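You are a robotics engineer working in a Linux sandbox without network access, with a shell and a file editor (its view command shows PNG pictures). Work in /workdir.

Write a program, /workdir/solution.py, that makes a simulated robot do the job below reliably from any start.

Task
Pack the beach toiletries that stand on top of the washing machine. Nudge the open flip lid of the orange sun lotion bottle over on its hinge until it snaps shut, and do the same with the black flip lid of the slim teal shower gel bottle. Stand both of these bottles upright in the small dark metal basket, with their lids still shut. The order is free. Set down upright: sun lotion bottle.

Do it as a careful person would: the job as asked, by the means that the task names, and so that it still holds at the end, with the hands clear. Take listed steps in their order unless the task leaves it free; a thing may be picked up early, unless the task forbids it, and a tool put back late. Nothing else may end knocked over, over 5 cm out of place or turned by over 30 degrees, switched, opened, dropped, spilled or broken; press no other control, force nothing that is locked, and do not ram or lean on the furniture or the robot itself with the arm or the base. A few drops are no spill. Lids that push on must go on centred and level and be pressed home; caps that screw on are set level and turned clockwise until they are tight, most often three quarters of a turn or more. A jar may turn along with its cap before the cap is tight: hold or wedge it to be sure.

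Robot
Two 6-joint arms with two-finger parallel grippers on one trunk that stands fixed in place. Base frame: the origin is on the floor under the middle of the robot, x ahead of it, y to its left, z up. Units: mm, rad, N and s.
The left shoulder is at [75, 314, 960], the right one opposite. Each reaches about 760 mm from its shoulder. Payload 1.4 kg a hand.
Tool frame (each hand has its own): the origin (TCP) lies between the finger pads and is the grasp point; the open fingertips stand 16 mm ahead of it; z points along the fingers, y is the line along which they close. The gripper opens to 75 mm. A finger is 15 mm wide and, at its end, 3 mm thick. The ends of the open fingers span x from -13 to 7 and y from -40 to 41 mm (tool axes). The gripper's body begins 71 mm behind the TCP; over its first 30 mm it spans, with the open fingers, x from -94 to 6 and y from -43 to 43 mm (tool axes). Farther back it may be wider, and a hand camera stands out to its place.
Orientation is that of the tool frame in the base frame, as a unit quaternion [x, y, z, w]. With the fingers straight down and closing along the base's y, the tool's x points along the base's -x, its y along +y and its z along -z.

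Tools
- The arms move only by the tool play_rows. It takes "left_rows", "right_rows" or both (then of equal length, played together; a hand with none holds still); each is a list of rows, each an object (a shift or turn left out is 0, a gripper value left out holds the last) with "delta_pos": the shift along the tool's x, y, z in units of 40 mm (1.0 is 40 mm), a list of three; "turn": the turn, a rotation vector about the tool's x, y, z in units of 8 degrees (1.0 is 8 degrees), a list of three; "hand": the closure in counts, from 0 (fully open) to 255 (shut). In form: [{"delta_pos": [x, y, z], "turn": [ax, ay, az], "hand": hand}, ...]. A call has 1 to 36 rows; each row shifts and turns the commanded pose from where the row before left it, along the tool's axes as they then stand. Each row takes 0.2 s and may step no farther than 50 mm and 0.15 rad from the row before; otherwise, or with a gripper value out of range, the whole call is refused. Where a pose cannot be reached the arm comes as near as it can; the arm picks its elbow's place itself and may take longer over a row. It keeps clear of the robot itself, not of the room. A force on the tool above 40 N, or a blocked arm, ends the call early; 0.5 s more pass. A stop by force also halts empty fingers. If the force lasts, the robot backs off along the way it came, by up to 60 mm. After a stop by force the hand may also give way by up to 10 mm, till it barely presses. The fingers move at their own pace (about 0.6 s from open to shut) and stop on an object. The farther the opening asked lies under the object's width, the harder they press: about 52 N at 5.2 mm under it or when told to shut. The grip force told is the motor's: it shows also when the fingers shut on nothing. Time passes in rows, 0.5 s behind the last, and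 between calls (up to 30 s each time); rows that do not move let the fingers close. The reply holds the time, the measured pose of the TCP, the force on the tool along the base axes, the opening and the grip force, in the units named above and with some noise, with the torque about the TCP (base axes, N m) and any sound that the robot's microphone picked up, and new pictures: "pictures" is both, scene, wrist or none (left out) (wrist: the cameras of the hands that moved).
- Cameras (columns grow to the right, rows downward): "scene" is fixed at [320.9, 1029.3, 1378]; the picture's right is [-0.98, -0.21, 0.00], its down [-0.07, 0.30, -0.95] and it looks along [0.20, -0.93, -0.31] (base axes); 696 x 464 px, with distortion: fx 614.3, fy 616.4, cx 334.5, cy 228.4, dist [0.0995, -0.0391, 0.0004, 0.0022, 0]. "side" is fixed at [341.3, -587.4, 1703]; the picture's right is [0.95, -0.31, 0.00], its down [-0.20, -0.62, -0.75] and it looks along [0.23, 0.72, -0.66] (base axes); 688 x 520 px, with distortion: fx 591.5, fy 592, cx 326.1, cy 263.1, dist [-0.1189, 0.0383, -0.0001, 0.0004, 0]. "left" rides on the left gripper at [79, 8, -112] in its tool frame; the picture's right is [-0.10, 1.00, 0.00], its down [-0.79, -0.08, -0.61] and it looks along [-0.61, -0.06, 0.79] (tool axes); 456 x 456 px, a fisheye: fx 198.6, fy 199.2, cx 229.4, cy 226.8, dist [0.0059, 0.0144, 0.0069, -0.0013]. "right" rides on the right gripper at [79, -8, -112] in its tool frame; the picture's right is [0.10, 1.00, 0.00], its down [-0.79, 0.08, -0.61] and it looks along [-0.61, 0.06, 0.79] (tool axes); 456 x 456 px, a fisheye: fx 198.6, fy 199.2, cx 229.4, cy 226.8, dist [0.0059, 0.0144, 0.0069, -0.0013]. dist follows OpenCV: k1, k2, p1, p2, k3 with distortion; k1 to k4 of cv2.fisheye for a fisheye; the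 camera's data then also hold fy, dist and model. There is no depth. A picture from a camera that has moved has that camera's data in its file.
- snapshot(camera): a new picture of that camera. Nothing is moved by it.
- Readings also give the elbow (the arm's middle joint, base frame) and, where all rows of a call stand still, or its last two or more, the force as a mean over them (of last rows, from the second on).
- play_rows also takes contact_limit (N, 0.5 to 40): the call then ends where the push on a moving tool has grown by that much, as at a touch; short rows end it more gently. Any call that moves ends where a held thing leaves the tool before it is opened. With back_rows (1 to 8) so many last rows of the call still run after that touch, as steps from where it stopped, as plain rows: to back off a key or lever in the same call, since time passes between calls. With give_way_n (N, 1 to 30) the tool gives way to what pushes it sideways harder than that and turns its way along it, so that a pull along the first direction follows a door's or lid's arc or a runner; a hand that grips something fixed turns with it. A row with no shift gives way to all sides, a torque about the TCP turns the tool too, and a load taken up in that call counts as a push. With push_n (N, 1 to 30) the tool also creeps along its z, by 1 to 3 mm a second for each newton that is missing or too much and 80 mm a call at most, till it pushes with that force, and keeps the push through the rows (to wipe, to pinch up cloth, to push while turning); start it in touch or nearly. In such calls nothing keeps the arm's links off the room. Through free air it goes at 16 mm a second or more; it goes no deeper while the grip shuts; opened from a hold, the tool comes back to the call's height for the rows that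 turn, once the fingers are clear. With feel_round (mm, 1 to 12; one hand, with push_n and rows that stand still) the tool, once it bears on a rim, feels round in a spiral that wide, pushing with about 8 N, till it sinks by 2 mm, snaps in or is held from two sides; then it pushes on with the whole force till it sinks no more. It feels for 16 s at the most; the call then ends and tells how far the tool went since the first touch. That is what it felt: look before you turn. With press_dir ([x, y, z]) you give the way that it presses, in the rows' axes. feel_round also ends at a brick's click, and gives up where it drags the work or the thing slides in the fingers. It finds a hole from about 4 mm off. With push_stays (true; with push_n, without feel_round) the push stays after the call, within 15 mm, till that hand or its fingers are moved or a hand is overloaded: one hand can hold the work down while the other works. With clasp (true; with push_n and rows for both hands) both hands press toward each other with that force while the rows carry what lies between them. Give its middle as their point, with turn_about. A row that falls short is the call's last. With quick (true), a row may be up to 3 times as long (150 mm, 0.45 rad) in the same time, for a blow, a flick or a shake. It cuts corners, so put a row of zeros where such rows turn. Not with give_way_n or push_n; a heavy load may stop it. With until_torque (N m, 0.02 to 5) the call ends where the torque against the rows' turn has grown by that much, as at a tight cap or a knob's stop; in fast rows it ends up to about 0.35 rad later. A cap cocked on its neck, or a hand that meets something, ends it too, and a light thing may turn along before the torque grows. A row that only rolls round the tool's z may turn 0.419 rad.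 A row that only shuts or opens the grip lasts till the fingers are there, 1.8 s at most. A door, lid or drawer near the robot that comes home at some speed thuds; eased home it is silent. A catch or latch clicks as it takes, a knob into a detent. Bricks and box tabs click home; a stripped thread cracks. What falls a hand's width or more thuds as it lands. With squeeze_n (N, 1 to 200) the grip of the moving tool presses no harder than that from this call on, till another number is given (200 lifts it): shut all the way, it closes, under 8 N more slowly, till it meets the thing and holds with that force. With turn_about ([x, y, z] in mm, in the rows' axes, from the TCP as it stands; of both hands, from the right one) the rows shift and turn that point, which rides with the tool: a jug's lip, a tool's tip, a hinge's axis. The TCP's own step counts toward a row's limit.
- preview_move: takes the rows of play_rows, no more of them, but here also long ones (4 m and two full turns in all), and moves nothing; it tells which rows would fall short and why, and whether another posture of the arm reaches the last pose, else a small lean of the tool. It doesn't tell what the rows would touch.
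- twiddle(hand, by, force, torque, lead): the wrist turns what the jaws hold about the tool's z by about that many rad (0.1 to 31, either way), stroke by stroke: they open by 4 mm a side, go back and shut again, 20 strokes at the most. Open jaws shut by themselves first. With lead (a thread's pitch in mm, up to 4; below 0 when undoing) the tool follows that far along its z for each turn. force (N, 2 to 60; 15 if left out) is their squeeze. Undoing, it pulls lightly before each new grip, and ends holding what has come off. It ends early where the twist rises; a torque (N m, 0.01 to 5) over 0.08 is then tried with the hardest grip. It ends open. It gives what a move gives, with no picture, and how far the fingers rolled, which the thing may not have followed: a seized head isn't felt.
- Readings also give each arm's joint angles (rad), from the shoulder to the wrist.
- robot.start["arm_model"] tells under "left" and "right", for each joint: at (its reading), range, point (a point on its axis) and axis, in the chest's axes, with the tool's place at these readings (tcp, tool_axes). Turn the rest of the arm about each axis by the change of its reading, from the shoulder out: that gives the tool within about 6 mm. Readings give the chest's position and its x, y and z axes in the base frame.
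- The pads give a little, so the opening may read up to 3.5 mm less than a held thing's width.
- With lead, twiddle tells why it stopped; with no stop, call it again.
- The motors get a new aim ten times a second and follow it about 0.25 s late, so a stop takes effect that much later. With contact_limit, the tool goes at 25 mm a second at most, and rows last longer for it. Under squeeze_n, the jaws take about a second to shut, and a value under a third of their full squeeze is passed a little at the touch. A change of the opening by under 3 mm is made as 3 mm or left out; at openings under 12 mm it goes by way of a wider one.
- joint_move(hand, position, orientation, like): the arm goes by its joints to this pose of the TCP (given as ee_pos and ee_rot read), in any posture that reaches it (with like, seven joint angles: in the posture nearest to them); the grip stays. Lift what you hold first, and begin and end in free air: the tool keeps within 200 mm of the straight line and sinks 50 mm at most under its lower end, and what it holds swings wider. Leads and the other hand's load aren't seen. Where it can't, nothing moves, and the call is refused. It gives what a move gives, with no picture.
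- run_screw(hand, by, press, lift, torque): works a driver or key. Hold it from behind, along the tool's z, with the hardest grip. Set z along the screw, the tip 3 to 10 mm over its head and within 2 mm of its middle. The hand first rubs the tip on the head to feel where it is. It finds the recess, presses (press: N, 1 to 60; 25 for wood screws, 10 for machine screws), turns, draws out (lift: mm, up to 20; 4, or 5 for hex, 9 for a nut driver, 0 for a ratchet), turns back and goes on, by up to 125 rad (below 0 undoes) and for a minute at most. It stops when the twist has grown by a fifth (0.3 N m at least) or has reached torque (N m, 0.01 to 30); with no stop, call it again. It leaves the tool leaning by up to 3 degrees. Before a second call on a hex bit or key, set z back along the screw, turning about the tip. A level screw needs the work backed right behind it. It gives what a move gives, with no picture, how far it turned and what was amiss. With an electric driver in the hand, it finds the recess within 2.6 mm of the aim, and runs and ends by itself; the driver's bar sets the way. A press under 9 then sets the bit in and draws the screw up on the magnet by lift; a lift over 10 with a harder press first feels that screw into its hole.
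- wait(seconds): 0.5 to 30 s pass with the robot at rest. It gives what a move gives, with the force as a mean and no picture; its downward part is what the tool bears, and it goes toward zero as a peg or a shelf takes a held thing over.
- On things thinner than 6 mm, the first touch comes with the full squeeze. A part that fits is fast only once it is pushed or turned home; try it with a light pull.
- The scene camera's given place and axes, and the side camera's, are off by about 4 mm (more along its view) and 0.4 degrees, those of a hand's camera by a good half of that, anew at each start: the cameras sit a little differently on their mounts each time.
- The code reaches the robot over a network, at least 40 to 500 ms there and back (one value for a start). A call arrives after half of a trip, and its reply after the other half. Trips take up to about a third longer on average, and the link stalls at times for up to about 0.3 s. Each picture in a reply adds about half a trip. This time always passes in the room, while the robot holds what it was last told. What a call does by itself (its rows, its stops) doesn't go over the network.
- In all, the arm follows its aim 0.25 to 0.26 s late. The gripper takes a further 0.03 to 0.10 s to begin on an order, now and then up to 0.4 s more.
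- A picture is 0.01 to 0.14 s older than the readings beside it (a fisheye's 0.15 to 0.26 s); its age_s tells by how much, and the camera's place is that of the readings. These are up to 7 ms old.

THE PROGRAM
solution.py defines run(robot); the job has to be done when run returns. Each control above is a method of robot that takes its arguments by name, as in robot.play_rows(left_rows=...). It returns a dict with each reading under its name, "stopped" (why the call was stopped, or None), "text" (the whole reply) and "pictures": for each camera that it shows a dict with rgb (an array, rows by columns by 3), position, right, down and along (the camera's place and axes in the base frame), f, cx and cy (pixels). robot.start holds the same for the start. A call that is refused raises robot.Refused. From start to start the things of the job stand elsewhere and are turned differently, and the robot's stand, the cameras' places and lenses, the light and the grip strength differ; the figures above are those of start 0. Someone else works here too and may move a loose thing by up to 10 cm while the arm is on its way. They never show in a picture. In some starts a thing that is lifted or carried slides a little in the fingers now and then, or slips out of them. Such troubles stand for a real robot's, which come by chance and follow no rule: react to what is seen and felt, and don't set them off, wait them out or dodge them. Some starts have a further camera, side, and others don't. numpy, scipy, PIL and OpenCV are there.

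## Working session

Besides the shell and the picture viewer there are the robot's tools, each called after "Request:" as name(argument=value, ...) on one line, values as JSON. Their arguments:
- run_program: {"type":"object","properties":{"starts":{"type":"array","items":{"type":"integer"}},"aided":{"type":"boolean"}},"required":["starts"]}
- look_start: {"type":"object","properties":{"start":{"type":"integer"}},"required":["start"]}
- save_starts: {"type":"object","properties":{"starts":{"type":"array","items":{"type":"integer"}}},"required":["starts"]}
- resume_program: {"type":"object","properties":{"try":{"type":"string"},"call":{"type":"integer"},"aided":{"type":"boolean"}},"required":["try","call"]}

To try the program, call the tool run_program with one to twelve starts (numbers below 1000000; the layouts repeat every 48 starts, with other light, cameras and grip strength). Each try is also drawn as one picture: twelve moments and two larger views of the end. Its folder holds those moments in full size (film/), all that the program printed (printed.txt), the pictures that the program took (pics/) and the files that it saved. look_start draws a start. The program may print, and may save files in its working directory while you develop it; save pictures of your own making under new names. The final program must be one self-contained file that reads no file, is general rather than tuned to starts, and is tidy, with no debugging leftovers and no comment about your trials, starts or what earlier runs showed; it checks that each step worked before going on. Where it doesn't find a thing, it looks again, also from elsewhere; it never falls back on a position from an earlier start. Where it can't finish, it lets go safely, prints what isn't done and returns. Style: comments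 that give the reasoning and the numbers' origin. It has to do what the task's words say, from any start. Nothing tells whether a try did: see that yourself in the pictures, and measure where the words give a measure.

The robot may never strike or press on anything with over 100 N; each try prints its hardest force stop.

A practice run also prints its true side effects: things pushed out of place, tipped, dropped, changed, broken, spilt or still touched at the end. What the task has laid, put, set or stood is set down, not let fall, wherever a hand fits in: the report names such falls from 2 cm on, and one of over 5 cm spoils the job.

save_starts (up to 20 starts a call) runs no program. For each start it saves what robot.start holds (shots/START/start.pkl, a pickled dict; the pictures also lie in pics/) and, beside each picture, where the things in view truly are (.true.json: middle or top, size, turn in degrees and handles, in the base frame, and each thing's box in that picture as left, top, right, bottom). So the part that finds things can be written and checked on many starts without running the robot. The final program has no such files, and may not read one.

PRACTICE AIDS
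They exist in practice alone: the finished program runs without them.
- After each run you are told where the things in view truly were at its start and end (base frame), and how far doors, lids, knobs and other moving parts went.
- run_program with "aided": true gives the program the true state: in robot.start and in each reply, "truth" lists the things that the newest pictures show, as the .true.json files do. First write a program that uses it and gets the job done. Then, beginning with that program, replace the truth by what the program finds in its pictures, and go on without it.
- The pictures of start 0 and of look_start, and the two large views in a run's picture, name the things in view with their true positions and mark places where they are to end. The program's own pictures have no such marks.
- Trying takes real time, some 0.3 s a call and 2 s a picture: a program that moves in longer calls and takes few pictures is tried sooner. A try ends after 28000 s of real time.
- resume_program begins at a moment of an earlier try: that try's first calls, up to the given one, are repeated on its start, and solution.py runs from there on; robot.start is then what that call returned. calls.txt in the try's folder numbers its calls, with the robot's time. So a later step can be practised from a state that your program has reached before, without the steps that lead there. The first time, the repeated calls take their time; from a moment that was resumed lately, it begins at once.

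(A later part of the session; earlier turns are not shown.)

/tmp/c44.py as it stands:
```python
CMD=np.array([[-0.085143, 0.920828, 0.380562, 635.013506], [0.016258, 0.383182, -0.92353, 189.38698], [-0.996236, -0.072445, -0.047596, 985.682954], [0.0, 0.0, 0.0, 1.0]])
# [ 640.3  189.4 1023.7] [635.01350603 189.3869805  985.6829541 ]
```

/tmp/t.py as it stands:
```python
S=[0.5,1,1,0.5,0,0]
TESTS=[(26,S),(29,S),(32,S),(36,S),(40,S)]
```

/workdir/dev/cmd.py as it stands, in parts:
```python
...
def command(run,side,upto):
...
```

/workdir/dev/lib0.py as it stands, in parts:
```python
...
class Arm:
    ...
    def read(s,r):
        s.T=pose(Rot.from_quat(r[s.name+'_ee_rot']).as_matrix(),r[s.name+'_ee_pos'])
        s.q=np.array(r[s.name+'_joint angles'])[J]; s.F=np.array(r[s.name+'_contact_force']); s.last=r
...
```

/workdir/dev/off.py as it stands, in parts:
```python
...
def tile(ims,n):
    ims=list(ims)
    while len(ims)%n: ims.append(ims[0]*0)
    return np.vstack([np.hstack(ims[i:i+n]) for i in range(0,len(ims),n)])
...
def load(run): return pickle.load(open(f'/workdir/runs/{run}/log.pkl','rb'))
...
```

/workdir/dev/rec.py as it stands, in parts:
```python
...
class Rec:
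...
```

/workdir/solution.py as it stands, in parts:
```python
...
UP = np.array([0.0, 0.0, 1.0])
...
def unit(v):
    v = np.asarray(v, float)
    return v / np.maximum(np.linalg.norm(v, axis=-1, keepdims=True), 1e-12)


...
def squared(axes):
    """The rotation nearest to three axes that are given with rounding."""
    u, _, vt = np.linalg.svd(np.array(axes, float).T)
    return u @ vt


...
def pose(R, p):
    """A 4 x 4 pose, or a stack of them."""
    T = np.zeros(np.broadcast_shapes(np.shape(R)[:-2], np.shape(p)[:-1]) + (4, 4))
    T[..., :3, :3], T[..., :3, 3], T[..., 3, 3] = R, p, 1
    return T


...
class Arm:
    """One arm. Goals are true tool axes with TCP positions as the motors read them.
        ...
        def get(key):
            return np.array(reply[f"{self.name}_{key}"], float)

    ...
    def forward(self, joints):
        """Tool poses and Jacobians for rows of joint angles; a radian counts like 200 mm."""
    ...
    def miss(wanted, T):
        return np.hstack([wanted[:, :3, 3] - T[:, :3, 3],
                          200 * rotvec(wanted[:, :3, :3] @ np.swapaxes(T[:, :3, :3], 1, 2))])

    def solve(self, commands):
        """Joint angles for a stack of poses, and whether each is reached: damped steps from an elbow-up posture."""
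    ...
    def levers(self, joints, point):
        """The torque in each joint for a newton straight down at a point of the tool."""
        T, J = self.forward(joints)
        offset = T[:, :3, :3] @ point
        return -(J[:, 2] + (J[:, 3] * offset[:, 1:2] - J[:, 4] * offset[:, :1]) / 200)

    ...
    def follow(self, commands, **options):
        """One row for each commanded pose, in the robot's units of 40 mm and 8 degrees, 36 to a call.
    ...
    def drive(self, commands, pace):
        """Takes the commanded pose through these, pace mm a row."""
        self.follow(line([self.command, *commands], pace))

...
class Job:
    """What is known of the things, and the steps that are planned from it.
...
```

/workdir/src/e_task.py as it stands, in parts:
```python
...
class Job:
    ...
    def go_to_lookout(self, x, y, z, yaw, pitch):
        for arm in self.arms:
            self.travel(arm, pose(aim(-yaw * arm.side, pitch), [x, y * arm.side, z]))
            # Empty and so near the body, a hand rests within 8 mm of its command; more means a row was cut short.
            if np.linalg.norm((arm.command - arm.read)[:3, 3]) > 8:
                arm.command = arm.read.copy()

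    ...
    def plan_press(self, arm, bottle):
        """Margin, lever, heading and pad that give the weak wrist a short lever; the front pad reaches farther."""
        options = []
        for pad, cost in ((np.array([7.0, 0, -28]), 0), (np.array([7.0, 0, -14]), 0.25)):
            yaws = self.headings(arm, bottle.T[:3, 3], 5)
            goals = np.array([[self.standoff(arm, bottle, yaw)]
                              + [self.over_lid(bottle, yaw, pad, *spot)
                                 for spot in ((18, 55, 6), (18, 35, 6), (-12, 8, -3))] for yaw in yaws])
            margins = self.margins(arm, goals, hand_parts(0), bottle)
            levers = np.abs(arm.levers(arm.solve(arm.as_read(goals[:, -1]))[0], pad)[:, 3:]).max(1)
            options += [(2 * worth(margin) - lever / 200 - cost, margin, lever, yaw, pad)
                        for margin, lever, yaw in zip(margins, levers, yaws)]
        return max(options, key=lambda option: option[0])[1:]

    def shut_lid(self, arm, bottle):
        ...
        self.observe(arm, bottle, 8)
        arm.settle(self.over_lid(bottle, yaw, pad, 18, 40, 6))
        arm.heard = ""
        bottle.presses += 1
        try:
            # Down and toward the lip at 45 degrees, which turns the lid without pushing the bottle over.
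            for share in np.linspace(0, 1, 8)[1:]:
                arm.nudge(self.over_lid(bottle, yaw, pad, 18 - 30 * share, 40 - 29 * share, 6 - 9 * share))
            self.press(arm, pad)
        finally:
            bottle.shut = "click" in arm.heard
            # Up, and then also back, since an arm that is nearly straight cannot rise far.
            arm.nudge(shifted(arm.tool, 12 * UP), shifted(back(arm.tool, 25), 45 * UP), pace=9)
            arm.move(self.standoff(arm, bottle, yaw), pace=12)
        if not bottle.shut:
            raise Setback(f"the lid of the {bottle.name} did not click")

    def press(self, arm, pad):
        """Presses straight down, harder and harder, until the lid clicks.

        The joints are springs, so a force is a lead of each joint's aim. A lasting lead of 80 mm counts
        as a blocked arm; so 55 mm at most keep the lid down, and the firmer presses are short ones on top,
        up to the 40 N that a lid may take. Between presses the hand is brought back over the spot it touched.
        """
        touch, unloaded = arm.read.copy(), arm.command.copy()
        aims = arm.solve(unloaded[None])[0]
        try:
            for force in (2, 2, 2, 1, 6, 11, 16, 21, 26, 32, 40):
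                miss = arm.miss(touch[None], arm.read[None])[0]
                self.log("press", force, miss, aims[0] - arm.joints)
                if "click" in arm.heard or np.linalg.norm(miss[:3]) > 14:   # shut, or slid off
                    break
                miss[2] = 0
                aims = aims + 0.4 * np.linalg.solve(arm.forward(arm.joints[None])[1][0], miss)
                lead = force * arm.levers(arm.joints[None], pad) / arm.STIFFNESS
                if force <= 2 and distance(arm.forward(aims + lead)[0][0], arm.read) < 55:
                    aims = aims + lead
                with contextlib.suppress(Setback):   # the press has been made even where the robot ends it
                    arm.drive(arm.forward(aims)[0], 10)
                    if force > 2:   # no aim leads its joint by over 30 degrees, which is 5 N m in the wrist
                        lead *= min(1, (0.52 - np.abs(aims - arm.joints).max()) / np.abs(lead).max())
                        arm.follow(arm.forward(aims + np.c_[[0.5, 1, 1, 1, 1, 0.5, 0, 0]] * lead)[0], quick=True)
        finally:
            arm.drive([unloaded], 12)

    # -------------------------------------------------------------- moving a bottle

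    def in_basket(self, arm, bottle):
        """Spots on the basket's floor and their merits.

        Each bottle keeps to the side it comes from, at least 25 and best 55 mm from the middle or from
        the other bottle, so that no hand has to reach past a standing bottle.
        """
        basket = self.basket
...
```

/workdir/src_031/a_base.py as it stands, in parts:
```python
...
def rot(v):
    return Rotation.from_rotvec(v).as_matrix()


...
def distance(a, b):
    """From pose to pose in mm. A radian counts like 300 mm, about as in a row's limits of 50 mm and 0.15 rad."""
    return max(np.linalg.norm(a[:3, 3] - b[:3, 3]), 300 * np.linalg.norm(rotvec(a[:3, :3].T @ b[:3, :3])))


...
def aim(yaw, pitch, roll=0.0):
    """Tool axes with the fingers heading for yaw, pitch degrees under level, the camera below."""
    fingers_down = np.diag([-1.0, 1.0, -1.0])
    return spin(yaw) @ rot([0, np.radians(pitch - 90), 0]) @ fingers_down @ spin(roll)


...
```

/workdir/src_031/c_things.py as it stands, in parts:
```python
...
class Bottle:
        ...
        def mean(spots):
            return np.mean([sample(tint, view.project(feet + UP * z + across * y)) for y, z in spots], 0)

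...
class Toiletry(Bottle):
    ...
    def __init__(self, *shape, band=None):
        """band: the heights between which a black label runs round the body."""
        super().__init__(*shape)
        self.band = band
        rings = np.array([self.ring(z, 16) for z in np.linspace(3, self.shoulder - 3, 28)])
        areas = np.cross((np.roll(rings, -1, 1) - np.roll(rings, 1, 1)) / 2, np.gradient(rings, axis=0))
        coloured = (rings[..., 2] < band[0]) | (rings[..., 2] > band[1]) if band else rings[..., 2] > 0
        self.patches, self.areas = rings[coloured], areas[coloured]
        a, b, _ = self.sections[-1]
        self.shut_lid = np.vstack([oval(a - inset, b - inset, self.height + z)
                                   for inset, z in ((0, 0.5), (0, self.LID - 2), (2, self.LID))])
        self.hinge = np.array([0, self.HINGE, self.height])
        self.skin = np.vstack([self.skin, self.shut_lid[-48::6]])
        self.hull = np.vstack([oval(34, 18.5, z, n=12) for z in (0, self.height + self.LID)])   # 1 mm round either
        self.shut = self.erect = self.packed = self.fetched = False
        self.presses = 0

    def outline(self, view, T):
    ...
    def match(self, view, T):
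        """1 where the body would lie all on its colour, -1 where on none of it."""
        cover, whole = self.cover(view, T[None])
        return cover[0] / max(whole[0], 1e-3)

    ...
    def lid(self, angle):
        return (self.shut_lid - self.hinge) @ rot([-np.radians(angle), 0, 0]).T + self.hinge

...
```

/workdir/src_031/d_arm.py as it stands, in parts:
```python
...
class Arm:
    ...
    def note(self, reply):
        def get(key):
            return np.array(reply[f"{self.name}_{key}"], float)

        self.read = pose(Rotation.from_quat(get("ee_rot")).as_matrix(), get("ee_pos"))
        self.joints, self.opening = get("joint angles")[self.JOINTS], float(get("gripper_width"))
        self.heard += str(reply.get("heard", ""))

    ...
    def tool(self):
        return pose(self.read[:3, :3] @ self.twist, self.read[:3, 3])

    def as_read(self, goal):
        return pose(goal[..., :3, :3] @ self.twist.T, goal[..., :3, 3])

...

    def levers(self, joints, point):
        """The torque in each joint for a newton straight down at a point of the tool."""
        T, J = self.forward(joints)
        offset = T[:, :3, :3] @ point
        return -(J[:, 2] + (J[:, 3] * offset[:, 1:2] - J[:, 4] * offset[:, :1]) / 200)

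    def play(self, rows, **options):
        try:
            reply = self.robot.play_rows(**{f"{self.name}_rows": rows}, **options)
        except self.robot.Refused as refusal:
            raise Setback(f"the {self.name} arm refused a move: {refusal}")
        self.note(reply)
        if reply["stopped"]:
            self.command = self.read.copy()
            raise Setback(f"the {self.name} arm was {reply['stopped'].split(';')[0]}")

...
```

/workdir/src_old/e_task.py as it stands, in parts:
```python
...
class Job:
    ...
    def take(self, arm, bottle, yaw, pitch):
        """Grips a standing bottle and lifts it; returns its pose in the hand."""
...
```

```bash
cd /workdir; cat > dev/e8.py <<'EOF'

LOGF=open('detail.txt','w')
Job.log=lambda *a: None
def lev(A,pad,push):
    T,J=A.forward(A.joints[None]); off=T[0,:3,:3]@pad
    return (push@J[0,:3]+np.cross(off,push)@J[0,3:]/200)[None]
def run(robot):
    robot=Rec(robot); A=Arm(robot,'left'); pad=np.array([7,0,-28.]); hinge=np.array([0.975,-0.22,0])
    A.command=pose(squared(CMD[:3,:3].T),CMD[:3,3]); aims=A.solve(A.command[None])[0]; touch=A.read.copy()
    print(lev(A,pad,-UP).round(),A.levers(A.joints[None],pad).round())
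    def st(tag):
        t=robot.truth['sun lotion bottle']; r=robot.log[-1][2]
        print(tag,r['time'],'miss',A.miss(touch[None],A.read[None])[0].round(1),'F',r['left_contact_force'],'lid',robot.truth['orange sun lotion bottle flip lid']['now'],robot.truth['orange sun lotion bottle flip lid']['centre'],'tilt',t['tilt'],r.get('heard',''),(r['stopped'] or '')[:60])
    for force,shape in TESTS:
        lead=force*lev(A,pad,unit(TILT*hinge-UP))/A.STIFFNESS
        try:
            A.drive(A.forward(aims)[0],10)
            A.follow(A.forward(aims+np.c_[shape]*lead)[0],quick=True)
        except Setback as e:
            if 'blocked' not in str(e): print(e)
        st(f'{force}')
        if 'click' in A.heard or np.linalg.norm((A.read-touch)[:3,3])>8: break
EOF
echo 'S=[0.5,1,1,1,0.5,0,0]; TILT=0.085
TESTS=[(26,S),(29,S),(32,S),(36,S),(40,S)]' > /tmp/t.py
cat src/[a-z]*.py dev/rec.py /tmp/c44.py /tmp/t.py dev/e8.py > solution.py
```

```text
(no output)
```

Request:
resume_program(try="034_start128", call=44, aided=true)

```text
start 128: the program ran to its end; ended at 57 s after 4 calls; force stops 0; side effects: sun lotion bottle flip is still touched; picture: runs/043_start128/film.png
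truly, at the start (base frame, mm): orange sun lotion bottle flip lid middle [661.0, 211.0, 1016.0], turned to 80.0 degrees (shut 0.0, open 150.0); teal shower gel bottle flip lid middle [652.0, -154.0, 1036.0], turned to 80.0 degrees (shut 0.0, open 150.0); sun lotion bottle middle [647.0, 214.0, 926.0], turned -102.0 degrees; top basket top [685.0, -21.0, 854.0], turned -90.0 degrees; shower gel bottle middle [653.0, -140.0, 936.0], turned 175.0 degrees; washing machine start button middle [544.0, -275.0, 760.0], slid to -0.0 (shut 0.0, open 2.0); washing machine power button middle [544.0, -170.0, 760.0], slid to -0.0 (shut 0.0, open 2.0); tumble dryer water tank middle [598.0, -462.0, 768.0], slid to 0.0 (shut 0.0, open 200.0); washing machine soap drawer middle [627.0, 166.0, 770.0], slid to 0.0 (shut 0.0, open 200.0); washing machine program dial middle [536.0, -15.0, 776.0], turned to 0.0 degrees (shut 0.0, open 315.0); tumble dryer program dial middle [516.0, -645.0, 776.0], turned to 0.0 degrees (shut 0.0, open 315.0); wire basket middle [685.0, -22.0, 902.0], turned -90.0 degrees
truly, at the end (base frame, mm): orange sun lotion bottle flip lid middle [653.0, 210.0, 1008.0], turned to 8.1 degrees (shut 0.0, open 150.0); teal shower gel bottle flip lid middle [652.0, -154.0, 1036.0], turned to 80.0 degrees (shut 0.0, open 150.0); sun lotion bottle middle [650.0, 213.0, 926.0], turned -103.0 degrees; top basket top [685.0, -21.0, 854.0], turned -90.0 degrees; shower gel bottle middle [653.0, -140.0, 936.0], turned 175.0 degrees; laundry liquid bottle cap middle [830.0, 150.0, 1043.0], turned -90.0 degrees; laundry liquid bottle middle [830.0, 150.0, 950.0], turned -90.0 degrees; washing machine soap drawer middle [627.0, 166.0, 770.0], slid to 0.0 (shut 0.0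, open 200.0); fabric conditioner bottle cap middle [830.0, 10.0, 1043.0], turned -90.0 degrees; wire basket middle [685.0, -22.0, 902.0], turned -90.0 degrees; fabric conditioner bottle middle [830.0, 10.0, 950.0], turned -90.0 degrees; washing machine program dial middle [536.0, -15.0, 776.0], turned to 0.0 degrees (shut 0.0, open 315.0); washing machine start button middle [544.0, -275.0, 760.0], slid to -0.0 (shut 0.0, open 2.0); washing machine power button middle [544.0, -170.0, 760.0], slid to -0.0 (shut 0.0, open 2.0)
truly, parts that move: orange sun lotion bottle flip lid turns from 0 (shut) to 150 (open) degrees: 80 at the start, 7.3 to 80 on the way, 8.1 at the end; teal shower gel bottle flip lid turns from 0 (shut) to 150 (open) degrees: 80 at the start, 80 to 80 on the way, 80 at the end; washing machine start button slides from 0 (shut) to 2 (open) mm: -0 at the start, -0 to -0 on the way, -0 at the end; washing machine power button slides from 0 (shut) to 2 (open) mm: -0 at the start, -0 to -0 on the way, -0 at the end; tumble dryer water tank slides from 0 (shut) to 200 (open) mm: 0 at the start, 0 to 0 on the way, 0 at the end; washing machine soap drawer slides from 0 (shut) to 200 (open) mm: 0 at the start, 0 to 0 on the way, 0 at the end; washing machine program dial turns from 0 (shut) to 315 (open) degrees: 0 at the start, 0 to 0 on the way, 0 at the end; tumble dryer program dial turns from 0 (shut) to 315 (open) degrees: 0 at the start, 0 to 0 on the way, 0 at the end
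[[  0. 541. 358. 118.   5.   2.]] [[ -0. 541. 358. 118.   5.   2.]]
26 54.0 miss [ 0.1  0.8 -1.4 -0.1  5.9 -1. ] F [-9.8, -0.4, 2.0] lid 7.8 [647.0, 214.0, 1008.0] tilt 0  stopped in row 5 (left hand): the arm was blocked (hand on s
29 56.9 miss [ 6.9  1.3 -4.1  0.6  0.3 -1. ] F [-7.5, -0.7, 2.1] lid 8.1 [651.0, 212.0, 1008.0] tilt 2  stopped in row 4 (left hand): the arm was blocked (hand on s
```

```bash
cd /workdir; echo 'S=[0.5,1,1,0.5,0,0]; TILT=0.085
TESTS=[(36,S),(36,S)]' > /tmp/t.py
cat src/[a-z]*.py dev/rec.py /tmp/c44.py /tmp/t.py dev/e8.py > solution.py
```

```text
(no output)
```

Request:
resume_program(try="034_start128", call=44, aided=true)

```text
start 128: the program ran to its end; ended at 54 s after 2 calls; force stops 0; side effects: sun lotion bottle flip is still touched; picture: runs/044_start128/film.png
truly, at the start (base frame, mm): orange sun lotion bottle flip lid middle [661.0, 211.0, 1016.0], turned to 80.0 degrees (shut 0.0, open 150.0); teal shower gel bottle flip lid middle [652.0, -154.0, 1036.0], turned to 80.0 degrees (shut 0.0, open 150.0); sun lotion bottle middle [647.0, 214.0, 926.0], turned -102.0 degrees; top basket top [685.0, -21.0, 854.0], turned -90.0 degrees; shower gel bottle middle [653.0, -140.0, 936.0], turned 175.0 degrees; washing machine start button middle [544.0, -275.0, 760.0], slid to -0.0 (shut 0.0, open 2.0); washing machine power button middle [544.0, -170.0, 760.0], slid to -0.0 (shut 0.0, open 2.0); tumble dryer water tank middle [598.0, -462.0, 768.0], slid to 0.0 (shut 0.0, open 200.0); washing machine soap drawer middle [627.0, 166.0, 770.0], slid to 0.0 (shut 0.0, open 200.0); washing machine program dial middle [536.0, -15.0, 776.0], turned to 0.0 degrees (shut 0.0, open 315.0); tumble dryer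 program dial middle [516.0, -645.0, 776.0], turned to 0.0 degrees (shut 0.0, open 315.0); wire basket middle [685.0, -22.0, 902.0], turned -90.0 degrees
truly, at the end (base frame, mm): orange sun lotion bottle flip lid middle [646.0, 214.0, 1006.0], turned to -0.0 degrees (shut 0.0, open 150.0); teal shower gel bottle flip lid middle [652.0, -154.0, 1036.0], turned to 80.0 degrees (shut 0.0, open 150.0); sun lotion bottle middle [646.0, 214.0, 926.0], turned -102.0 degrees; top basket top [685.0, -21.0, 854.0], turned -90.0 degrees; shower gel bottle middle [653.0, -140.0, 936.0], turned 175.0 degrees; laundry liquid bottle cap middle [830.0, 150.0, 1043.0], turned -90.0 degrees; laundry liquid bottle middle [830.0, 150.0, 950.0], turned -90.0 degrees; washing machine soap drawer middle [627.0, 166.0, 770.0], slid to 0.0 (shut 0.0, open 200.0); fabric conditioner bottle cap middle [830.0, 10.0, 1043.0], turned -90.0 degrees; wire basket middle [685.0, -22.0, 902.0], turned -90.0 degrees; fabric conditioner bottle middle [830.0, 10.0, 950.0], turned -90.0 degrees; washing machine program dial middle [536.0, -15.0, 776.0], turned to 0.0 degrees (shut 0.0, open 315.0); washing machine start button middle [544.0, -275.0, 760.0], slid to -0.0 (shut 0.0, open 2.0); washing machine power button middle [544.0, -170.0, 760.0], slid to -0.0 (shut 0.0, open 2.0)
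truly, parts that move: orange sun lotion bottle flip lid turns from 0 (shut) to 150 (open) degrees: 80 at the start, -0 to 80 on the way, -0 at the end; teal shower gel bottle flip lid turns from 0 (shut) to 150 (open) degrees: 80 at the start, 80 to 80 on the way, 80 at the end; washing machine start button slides from 0 (shut) to 2 (open) mm: -0 at the start, -0 to -0 on the way, -0 at the end; washing machine power button slides from 0 (shut) to 2 (open) mm: -0 at the start, -0 to -0 on the way, -0 at the end; tumble dryer water tank slides from 0 (shut) to 200 (open) mm: 0 at the start, 0 to 0 on the way, 0 at the end; washing machine soap drawer slides from 0 (shut) to 200 (open) mm: 0 at the start, 0 to 0 on the way, 0 at the end; washing machine program dial turns from 0 (shut) to 315 (open) degrees: 0 at the start, 0 to 0 on the way, 0 at the end; tumble dryer program dial turns from 0 (shut) to 315 (open) degrees: 0 at the start, 0 to 0 on the way, 0 at the end
[[  0. 541. 358. 118.   5.   2.]] [[ -0. 541. 358. 118.   5.   2.]]
36 53.9 miss [ 1.8  1.5  0.4  0.3  1.9 -1.5] F [-7.8, -0.1, 1.2] lid -0.0 [646.0, 215.0, 1006.0] tilt 0 click stopped in row 4 (left hand): the arm was blocked (hand on s
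```

```bash
cd /workdir; cat src/[a-z]*.py > /tmp/lib.py; cat > dev/t33.py <<'EOF'
import sys,pickle; sys.path.insert(0,'/tmp')
from lib import *
class Rb: pass
def go(run,side,show):
    L=pickle.load(open(f'/workdir/runs/{run}/log.pkl','rb')); rb=Rb(); rb.start=L[0][2]; A=Arm(rb,side); C=A.read.copy(); E=[]; stopped=False
    for i,(n,k,r) in enumerate(L[1:],1):
        for row in k.get(side+'_rows',[]):
            C=C@pose(rot(np.radians(np.array(row.get('turn',[0,0,0]))*8)),np.array(row.get('delta_pos',[0,0,0]))*40.)
        if r.get(side+'_ee_pos') is None or side+'_rows' not in k: continue
        A.note(r)
        if r['stopped']: C=A.read.copy(); stopped=True
        T,J=A.forward(A.joints[None]); w=np.r_[r[side+'_contact_force'],np.array(r[side+'_wrist_torque'])*1000/200]
        lead=-(w@J[0])/A.STIFFNESS
        est=A.read@np.linalg.inv(T[0])@A.forward((A.joints+lead)[None])[0][0]
        e=A.miss(est[None],C[None])[0]; e[3:]*=57.3/200
        if not stopped: E.append(e)
        if i in show: print(i,'est-believed',e.round(1),'model-read',(T[0]-A.read)[:3,3].round(1),(r['stopped'] or '')[:20])
    E=np.array(E); print(run,side,len(E),'mean',E.mean(0).round(1),'sd',E.std(0).round(1))
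go('034_start128','left',range(40,54)); go('034_start128','right',[]); go('034_start130','left',list(range(41,52))+[170,174,176,180]); go('034_start126','left',[]); go('034_start126','right',[])
EOF
python3 dev/t33.py
```

```text
40 est-believed [13.9  9.1  1.7  0.9 -2.1  4.1] model-read [-0.   0.4 -0.2] 
41 est-believed [10.4  8.1  4.   0.8 -2.9  2.5] model-read [-0.4 -0.9 -0.3] 
42 est-believed [13.4  8.3  8.2  1.  -3.5  3.4] model-read [-0.2 -0.1 -0.4] 
43 est-believed [ 2.2  1.9 -5.6 -0.2  1.5  1.1] model-read [-0.4 -0.2 -0. ] 
44 est-believed [30.1 24.7 14.7  2.4 -6.3  8.7] model-read [-0.5 -0.1  0.4] 
45 est-believed [ 28.4  26.5 -18.8   0.9   0.4  10.4] model-read [-0.   0.4 -0.1] stopped in row 5 (le
46 est-believed [  3.3   3.7 -14.7   0.4   3.2   2.3] model-read [-0.3 -0.2 -0.1] 
47 est-believed [ 18.9  17.6 -19.4   0.2   2.4   7.3] model-read [-0.3 -0.5  0.8] stopped in row 4 (le
48 est-believed [ 14.2  16.1 -12.9   1.3   1.3   6.5] model-read [-0.2  0.3 -0.2] 
49 est-believed [ -6.9  -0.5 -27.7  -0.9   6.3  -0.2] model-read [-0.3 -0.3  0.3] 
50 est-believed [  7.6   2.9 -21.1  -0.2   3.8   2.1] model-read [-0.5  0.1  0.4] 
51 est-believed [ 30.1  23.1 -12.1   0.8  -0.3   8.2] model-read [-0.1 -0.7  0.1] 
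52 est-believed [-22.9 -21.5 -35.8  -5.9  15.7  -2.4] model-read [-0.1 -0.3 -0.1] 
53 est-believed [25.5 -3.  19.2 -1.3  0.7 -0.3] model-read [ 0.1 -0.6  0.2] 
034_start128 left 32 mean [-2.2 -0.2 -0.1 -0.1  0.5 -0.7] sd [16.6 12.6 10.5  1.7  4.4  4.7]
034_start128 right 108 mean [ 1.8 -1.1  2.4  0.3 -1.2 -0.2] sd [12.8 16.2 19.6  3.   4.9  4.1]
41 est-believed [ 0.5  4.  20.3  0.3 -4.5  0.3] model-read [-0.  -0.6 -0.8] 
42 est-believed [ 4.3 12.6 30.   0.5 -5.8  2.2] model-read [-0.4 -0.1  0.5] 
43 est-believed [  4.9  13.4 -19.4   0.8   1.6   3.6] model-read [ 0.  -0.9 -0.4] stopped in row 5 (le
44 est-believed [ -2.6   6.8 -21.3   0.3   4.    1.5] model-read [-0.4 -0.8  0.4] 
45 est-believed [  1.    8.  -24.8   0.1   3.3   2.2] model-read [-0.  -0.6  0.2] stopped in row 4 (le
46 est-believed [ 2.5 17.7 -5.9  1.8  1.1  4.2] model-read [-0.2  0.3 -0.4] 
47 est-believed [18.5 37.3 29.   2.3 -8.   9.4] model-read [-0.3  0.1  0.5] stopped in row 4 (le
48 est-believed [  6.6  20.7 -20.2   1.7   3.7   4.6] model-read [-0.1 -0.3 -0.7] 
49 est-believed [ -2.  -13.  -38.   -1.1   8.7  -3. ] model-read [-0.2 -0.5  0.9] 
50 est-believed [-24.2  -9.7 -55.1  -2.2  16.4  -1.9] model-read [-0.1 -0.7 -0.4] 
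51 est-believed [33.4  1.4 34.4  0.1 -2.2 -0.4] model-read [-0.1 -0.2 -0.5] 
170 est-believed [  1.8  -3.3 -13.9   0.9   6.3   0.2] model-read [-0.   0.2 -0.3] 
174 est-believed [  1.1  -3.4 -16.7   0.3   7.2   0.4] model-read [-0.2 -0.7 -0.1] 
176 est-believed [  2.    0.4 -13.4   0.2   6.6   0.5] model-read [-0.2 -0.2  0.2] 
180 est-believed [ 6.9  0.7 -6.6  0.9  3.1  2.3] model-read [-0.3 -0.2 -0.3] 
034_start130 left 30 mean [ 0.   3.   2.2  0.4 -0.3  0.8] sd [ 7.2  9.7 21.8  0.6  4.7  2.1]
034_start126 left 97 mean [-0.4 -0.4  1.7  0.  -0.4 -0.3] sd [15.6 11.4 17.8  2.5  5.6  2.8]
034_start126 right 89 mean [-2.2 -4.2  0.  -0.6  0.2 -1.3] sd [12.6 16.  20.5  2.8  5.   4.2]
```

```bash
cd /workdir; cat > dev/t34.py <<'EOF'
import sys,pickle; sys.path.insert(0,'/tmp')
from lib import *
class Rb: pass
def go(run,side,upto):
    L=pickle.load(open(f'/workdir/runs/{run}/log.pkl','rb')); rb=Rb(); rb.start=L[0][2]; A=Arm(rb,side); C=A.read.copy(); print(run)
    for i,(n,k,r) in enumerate(L[1:upto],1):
        for row in k.get(side+'_rows',[]):
            C=C@pose(rot(np.radians(np.array(row.get('turn',[0,0,0]))*8)),np.array(row.get('delta_pos',[0,0,0]))*40.)
        if r.get(side+'_ee_pos') is None or side+'_rows' not in k: continue
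        A.note(r)
        if r['stopped']: C=A.read.copy(); print('  stop',i)
        if np.linalg.norm(A.read[:3,3]-[400,260,1135])<30:
            e=A.miss(C[None],A.read[None])[0]; e[3:]*=57.3/200; print('  ',i,'cmd-read',e.round(1))
            if np.linalg.norm(e[:3])>8: C=A.read.copy()
for run in ('034_start128','034_start130','028_start34','030_start98','028_start24','034_start126','030_start104'): go(run,'left',110)
EOF
python3 dev/t34.py
```

```text
034_start128
   3 cmd-read [ 0.1  1.1  0.9 -0.1 -0.5 -0. ]
   11 cmd-read [-0.   1.2  0.5  0.1 -0.4 -0.1]
  stop 45
  stop 47
   53 cmd-read [-13.9  -0.4   4.5   0.6  -6.7  -0.4]
   76 cmd-read [ 1.4  1.  -5.1  0.1  0.   0.1]
034_start130
   3 cmd-read [-1.   1.1  0.5  0.1 -0.7 -0.4]
   11 cmd-read [-0.5  1.5 -0.2 -0.1 -0.5 -0.3]
  stop 43
  stop 45
  stop 47
   51 cmd-read [-16.8  -1.5  -4.2   0.1  -5.8  -0. ]
   60 cmd-read [ 0.9  0.1 -0.6 -0.2 -0.1  0.2]
028_start34
   3 cmd-read [ 0.5  1.3  0.6  0.2 -0.8 -0.2]
   11 cmd-read [ 0.2  0.6  0.4  0.2 -0.7 -0.2]
  stop 42
  stop 44
   48 cmd-read [-11.5  -0.8 -11.6   0.7  -6.8   0.2]
   55 cmd-read [ 1.   0.4 -3.4 -0.  -0.   0.2]
030_start98
   3 cmd-read [-0.3 -0.3  1.2  0.1 -0.7 -0.5]
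   10 cmd-read [-0.1 -0.6  1.3  0.2 -0.2 -0.3]
   11 cmd-read [-0.2 -0.5  1.1  0.3 -0.1 -0.2]
   15 cmd-read [-2.6  0.9  3.6  0.2 -0.3 -0.3]
   21 cmd-read [-2.   0.5  2.5  0.4 -0.2 -0.2]
  stop 53
  stop 55
   59 cmd-read [-12.8  -0.   -4.3  -0.8  -7.2  -0.2]
   65 cmd-read [ 2.2 -1.  -4.7 -0.3 -0.1  0.5]
028_start24
   3 cmd-read [-0.6  1.4  1.8 -0.1 -0.3 -0.2]
   11 cmd-read [-0.7  1.7  1.7 -0.2 -0.2 -0.1]
  stop 43
  stop 45
   49 cmd-read [-13.5  -6.   -3.5   1.   -6.9  -0.1]
   56 cmd-read [ 1.2  1.9 -4.4  0.   0.2  0.2]
034_start126
   3 cmd-read [ 0.1 -0.2  0.7 -0.1 -0.5 -0.4]
   11 cmd-read [-0.1  0.6  0.7 -0.  -0.4 -0.1]
   44 cmd-read [-2.4 -0.4  4.9  0.  -0.   0.3]
030_start104
   3 cmd-read [-0.7 -0.5  1.2  0.  -0.8 -0.6]
   11 cmd-read [-1.1 -0.4 -0.1 -0.1 -0.2 -0.2]
   15 cmd-read [-0.9  0.8  5.1 -0.1 -0.3 -0. ]
   21 cmd-read [-0.9  1.   4.6 -0.  -0.3  0.1]
   52 cmd-read [-1.4  0.5  6.8 -0.1 -0.  -0.4]
   58 cmd-read [ 0.3 -0.8  3.1 -0.6  0.6 -0. ]
```

```bash
cd /workdir; python3 - <<'EOF'
import glob,re,ast,numpy as np
H=[]
for f in sorted(glob.glob('runs/0[23]*/detail.txt')):
    if int(f.split('/')[1][:3])<24: continue
    blocked=False
    for l in open(f):
        if 'press plan' in l: blocked=False
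        if 'blocked' in l: blocked=True
        m=re.match(r'\d+ press (\d+) (\[.*?\])',l)
        if m and not blocked:
            v=ast.literal_eval(m[2]); H.append((np.hypot(*v[:2]),v[2],int(m[1]),f.split('/')[1]))
print(len(H)); print([(round(h[0],1),*h[1:]) for h in sorted(H)[-10:]]); print(sorted(h[1] for h in H)[-10:])
EOF
python3 - <<'EOF'
import re
p='/workdir/src/d_arm.py'; s=open(p).read()
old=s[s.index('    def levers(self'):s.index('    def play(self')]
new='''    def levers(self, joints, point, push):
        """The torque in each joint for a push (N, base axes) at a point of the tool."""
        T, J = self.forward(joints)
        wrench = np.hstack([np.tile(push, (len(T), 1)), np.cross(T[:, :3, :3] @ point, push) / 200])
        return (wrench[:, None] @ J)[:, 0]

'''
s=s.replace(old,new); open(p,'w').write(s)
p='/workdir/src/e_task.py'; s=open(p).read()
s=s.replace('''            # Empty and so near the body, a hand rests within 8 mm of its command; more means a row was cut short.
            if np.linalg.norm((arm.command - arm.read)[:3, 3]) > 8:
''','''            # Empty and so near the body, a hand rests within 8 mm of its command; more means the robot changed that.
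            if distance(arm.command, arm.read) > 8:
''')
s=s.replace("arm.levers(arm.solve(arm.as_read(goals[:, -1]))[0], pad)[:, 3:]","arm.levers(arm.solve(arm.as_read(goals[:, -1]))[0], pad, -UP)[:, 3:]")
s=s.replace("            self.press(arm, pad)\n","            self.press(arm, bottle, pad)\n")
old=s[s.index('    def press(self'):s.index('    # -------------------------------------------------------------- moving a bottle')]
new='''    def press(self, arm, bottle, pad):
        """Presses harder and harder until the lid clicks: square to the pad, and so toward the middle of the foot.

        The joints are springs, so a force is a lead of each joint's aim. A lasting lead of 80 mm counts
        as a blocked arm; so 55 mm at most keep the lid down, and the firmer presses are short ones on top,
        up to the 40 N that a lid may take. Between presses the hand is brought back over the spot it touched.

        Where the robot stops a press, it resets the command to the loaded pose, which no reading tells. One
        more press would then push askew and tip the bottle, so the firmer ones are left to the next try.
        """
        touch, unloaded = arm.read.copy(), arm.command.copy()
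        aims, push = arm.solve(unloaded[None])[0], 0.05 * bottle.T[:3, 1] - UP
        with contextlib.suppress(Setback):
            for force in (2, 2, 2, 1, 6, 11, *(firm for firm in (16, 21, 26, 32) if firm > bottle.withstood), 40):
                miss = arm.miss(touch[None], arm.read[None])[0]
                self.log("press", force, miss, aims[0] - arm.joints)
                # The pad reaches 12 mm to either side of the lip, and a lid goes down by under 10 mm from here.
                if "click" in arm.heard or np.linalg.norm(miss[:2]) > 8 or miss[2] > 14:
                    break
                miss[2] = 0
                aims = aims + 0.4 * np.linalg.solve(arm.forward(arm.joints[None])[1][0], miss)
                lead = arm.levers(arm.joints[None], pad, force * push) / arm.STIFFNESS
                if force <= 2 and distance(arm.forward(aims + lead)[0][0], arm.read) < 55:
                    aims = aims + lead
                arm.drive(arm.forward(aims)[0], 10)
                if force > 2:   # no aim leads its joint by over 30 degrees, which is 5 N m in the wrist
                    share = min(1, (0.52 - np.abs(aims - arm.joints).max()) / np.abs(lead).max())
                    bottle.withstood = max(bottle.withstood, share * force)
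                    arm.follow(arm.forward(aims + share * np.c_[[0.5, 1, 1, 1, 1, 0.5, 0, 0]] * lead)[0], quick=True)
        arm.drive([unloaded], 12)

'''
s=s.replace(old,new); open(p,'w').write(s)
p='/workdir/src/c_things.py'; s=open(p).read()
s=s.replace("        self.presses = 0\n","        self.presses = 0       # tries at the lid\n        self.withstood = 0.0   # the hardest press on it so far, in N\n"); open(p,'w').write(s)
EOF
grep -n "levers" src/*.py
```

```text
933
[(np.float64(3.8), 5.0, 11, '024_start18'), (np.float64(4.2), 4.7, 21, '024_start8'), (np.float64(4.2), 1.3, 21, '028_start34'), (np.float64(4.2), 6.6, 21, '025_start18'), (np.float64(4.6), 5.2, 26, '029_start80'), (np.float64(4.6), 4.2, 16, '028_start28'), (np.float64(4.7), 4.0, 16, '029_start79'), (np.float64(4.9), 5.8, 26, '025_start8'), (np.float64(5.4), 2.5, 16, '030_start104'), (np.float64(6.6), 3.3, 21, '030_start97')]
[11.0, 11.0, 11.1, 11.4, 11.5, 11.6, 11.9, 12.4, 13.3, 13.9]
src/d_arm.py:84:    def levers(self, joints, point, push):
src/e_task.py:192:            levers = np.abs(arm.levers(arm.solve(arm.as_read(goals[:, -1]))[0], pad, -UP)[:, 3:]).max(1)
src/e_task.py:194:                        for margin, lever, yaw in zip(margins, levers, yaws)]
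src/e_task.py:252:                lead = arm.levers(arm.joints[None], pad, force * push) / arm.STIFFNESS
```

```bash
cd /workdir; python3 - <<'EOF'
import glob,re,ast,numpy as np
for f in sorted(glob.glob('runs/0[23]*/detail.txt')):
    if int(f.split('/')[1][:3])<24: continue
    seq=[]
    for l in list(open(f))+['press plan']:
        if 'press plan' in l:
            if seq and max(s[1] for s in seq)>8.5: print(f.split('/')[1],seq)
            seq=[]
        m=re.match(r'\d+ press (\d+) (\[.*?\])',l)
        if m: seq.append((int(m[1]),ast.literal_eval(m[2])[2]))
EOF
```

```text
025_start10 [(2, 0.0), (2, 3.2), (2, 4.5), (1, 5.0), (6, 5.4), (11, 5.6), (16, 5.5), (21, 5.6), (26, 11.0)]
025_start8 [(2, 0.0), (2, 0.6), (2, -2.9), (1, 11.4), (6, -11.7), (11, 1.8), (16, 1.8), (21, 4.4)]
027_start21 [(2, 0.0), (2, 7.1), (2, 7.9), (1, 8.6), (6, 8.4), (11, 11.6)]
027_start22 [(2, 0.0), (2, 7.4), (2, 8.4), (1, 9.4), (6, 9.8), (11, 9.3), (16, 12.4)]
029_start3 [(2, 0.0), (2, 5.2), (2, 5.7), (1, 6.2), (6, 6.7), (11, 6.7), (16, 9.0)]
029_start51 [(2, 0.0), (2, 4.7), (2, 5.4), (1, 5.6), (6, 6.0), (11, 6.0), (16, 5.8), (21, 6.2), (26, 8.9)]
029_start56 [(2, 0.0), (2, -3.4), (2, -3.2), (1, -2.8), (6, -1.4), (11, -2.9), (16, -2.3), (21, 8.9)]
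029_start59 [(2, 0.0), (2, 8.9), (2, 9.5), (1, 10.7), (6, 11.1), (11, 13.3)]
033_start118 [(2, 0.0), (2, 6.4), (2, 8.6), (1, 9.8), (6, 9.3), (11, 11.9)]
034_start118 [(2, 0.0), (2, 8.8), (2, 9.8), (1, 11.0), (6, 11.5), (11, 13.9)]
```

```bash
cd /workdir; python3 - <<'EOF'
p='/workdir/src/e_task.py'; s=open(p).read()
s=s.replace('''                # The pad reaches 12 mm to either side of the lip, and a lid goes down by under 10 mm from here.
                if "click" in arm.heard or np.linalg.norm(miss[:2]) > 8 or miss[2] > 14:
''','''                # The pad reaches 12 mm to either side of the lip; 18 mm further down it would be below the lid.
                if "click" in arm.heard or np.linalg.norm(miss[:2]) > 8 or miss[2] > 18:
''')
open(p,'w').write(s)
EOF
./mk.sh; cat dev/sum.py | head -40
```

```text
import sys,glob,re
for d in sorted(glob.glob(f'/workdir/runs/{sys.argv[1]}_*'),key=lambda d:int(d.split('start')[1])):
    L=open(d+'/detail.txt').read().splitlines(); out=[]
    for l in L:
        w=l.split()
        if w[1] in('setback','trouble'): out.append(f'{w[0]} {w[1][0].upper()}:'+' '.join(w[3:])[:60])
        elif w[1]=='**' and 'click' not in l: out.append(w[0]+' '+l[len(w[0])+4:][:70])
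        elif w[1:3]==['grasp','plan']: out.append(f'G{w[3]}')
        elif w[1]=='EMULATED': out.append('EMU '+l.split('plan')[1].replace(' bottle','').replace('shower ','').replace('sun ',''))
        elif w[1:3]==['place','plan']: out.append(f'P{w[3]}')
        elif w[1:3]==['carry','plan']: out.append(f'C{float(w[3]):.0f}')
        elif w[1:3]==['press','plan']: out.append(f'L{w[3]}')
    print(d.split('/')[-1],'; '.join(out))
    H=[l for l in L if ' hold ' in l and 'foot' in l]
    print('    ',' '.join(l.split()[2][1]+str(int(float(l.split('foot ')[1].split()[0]))-850) for l in H).replace(' u',' ').replace(' h',' '))
```

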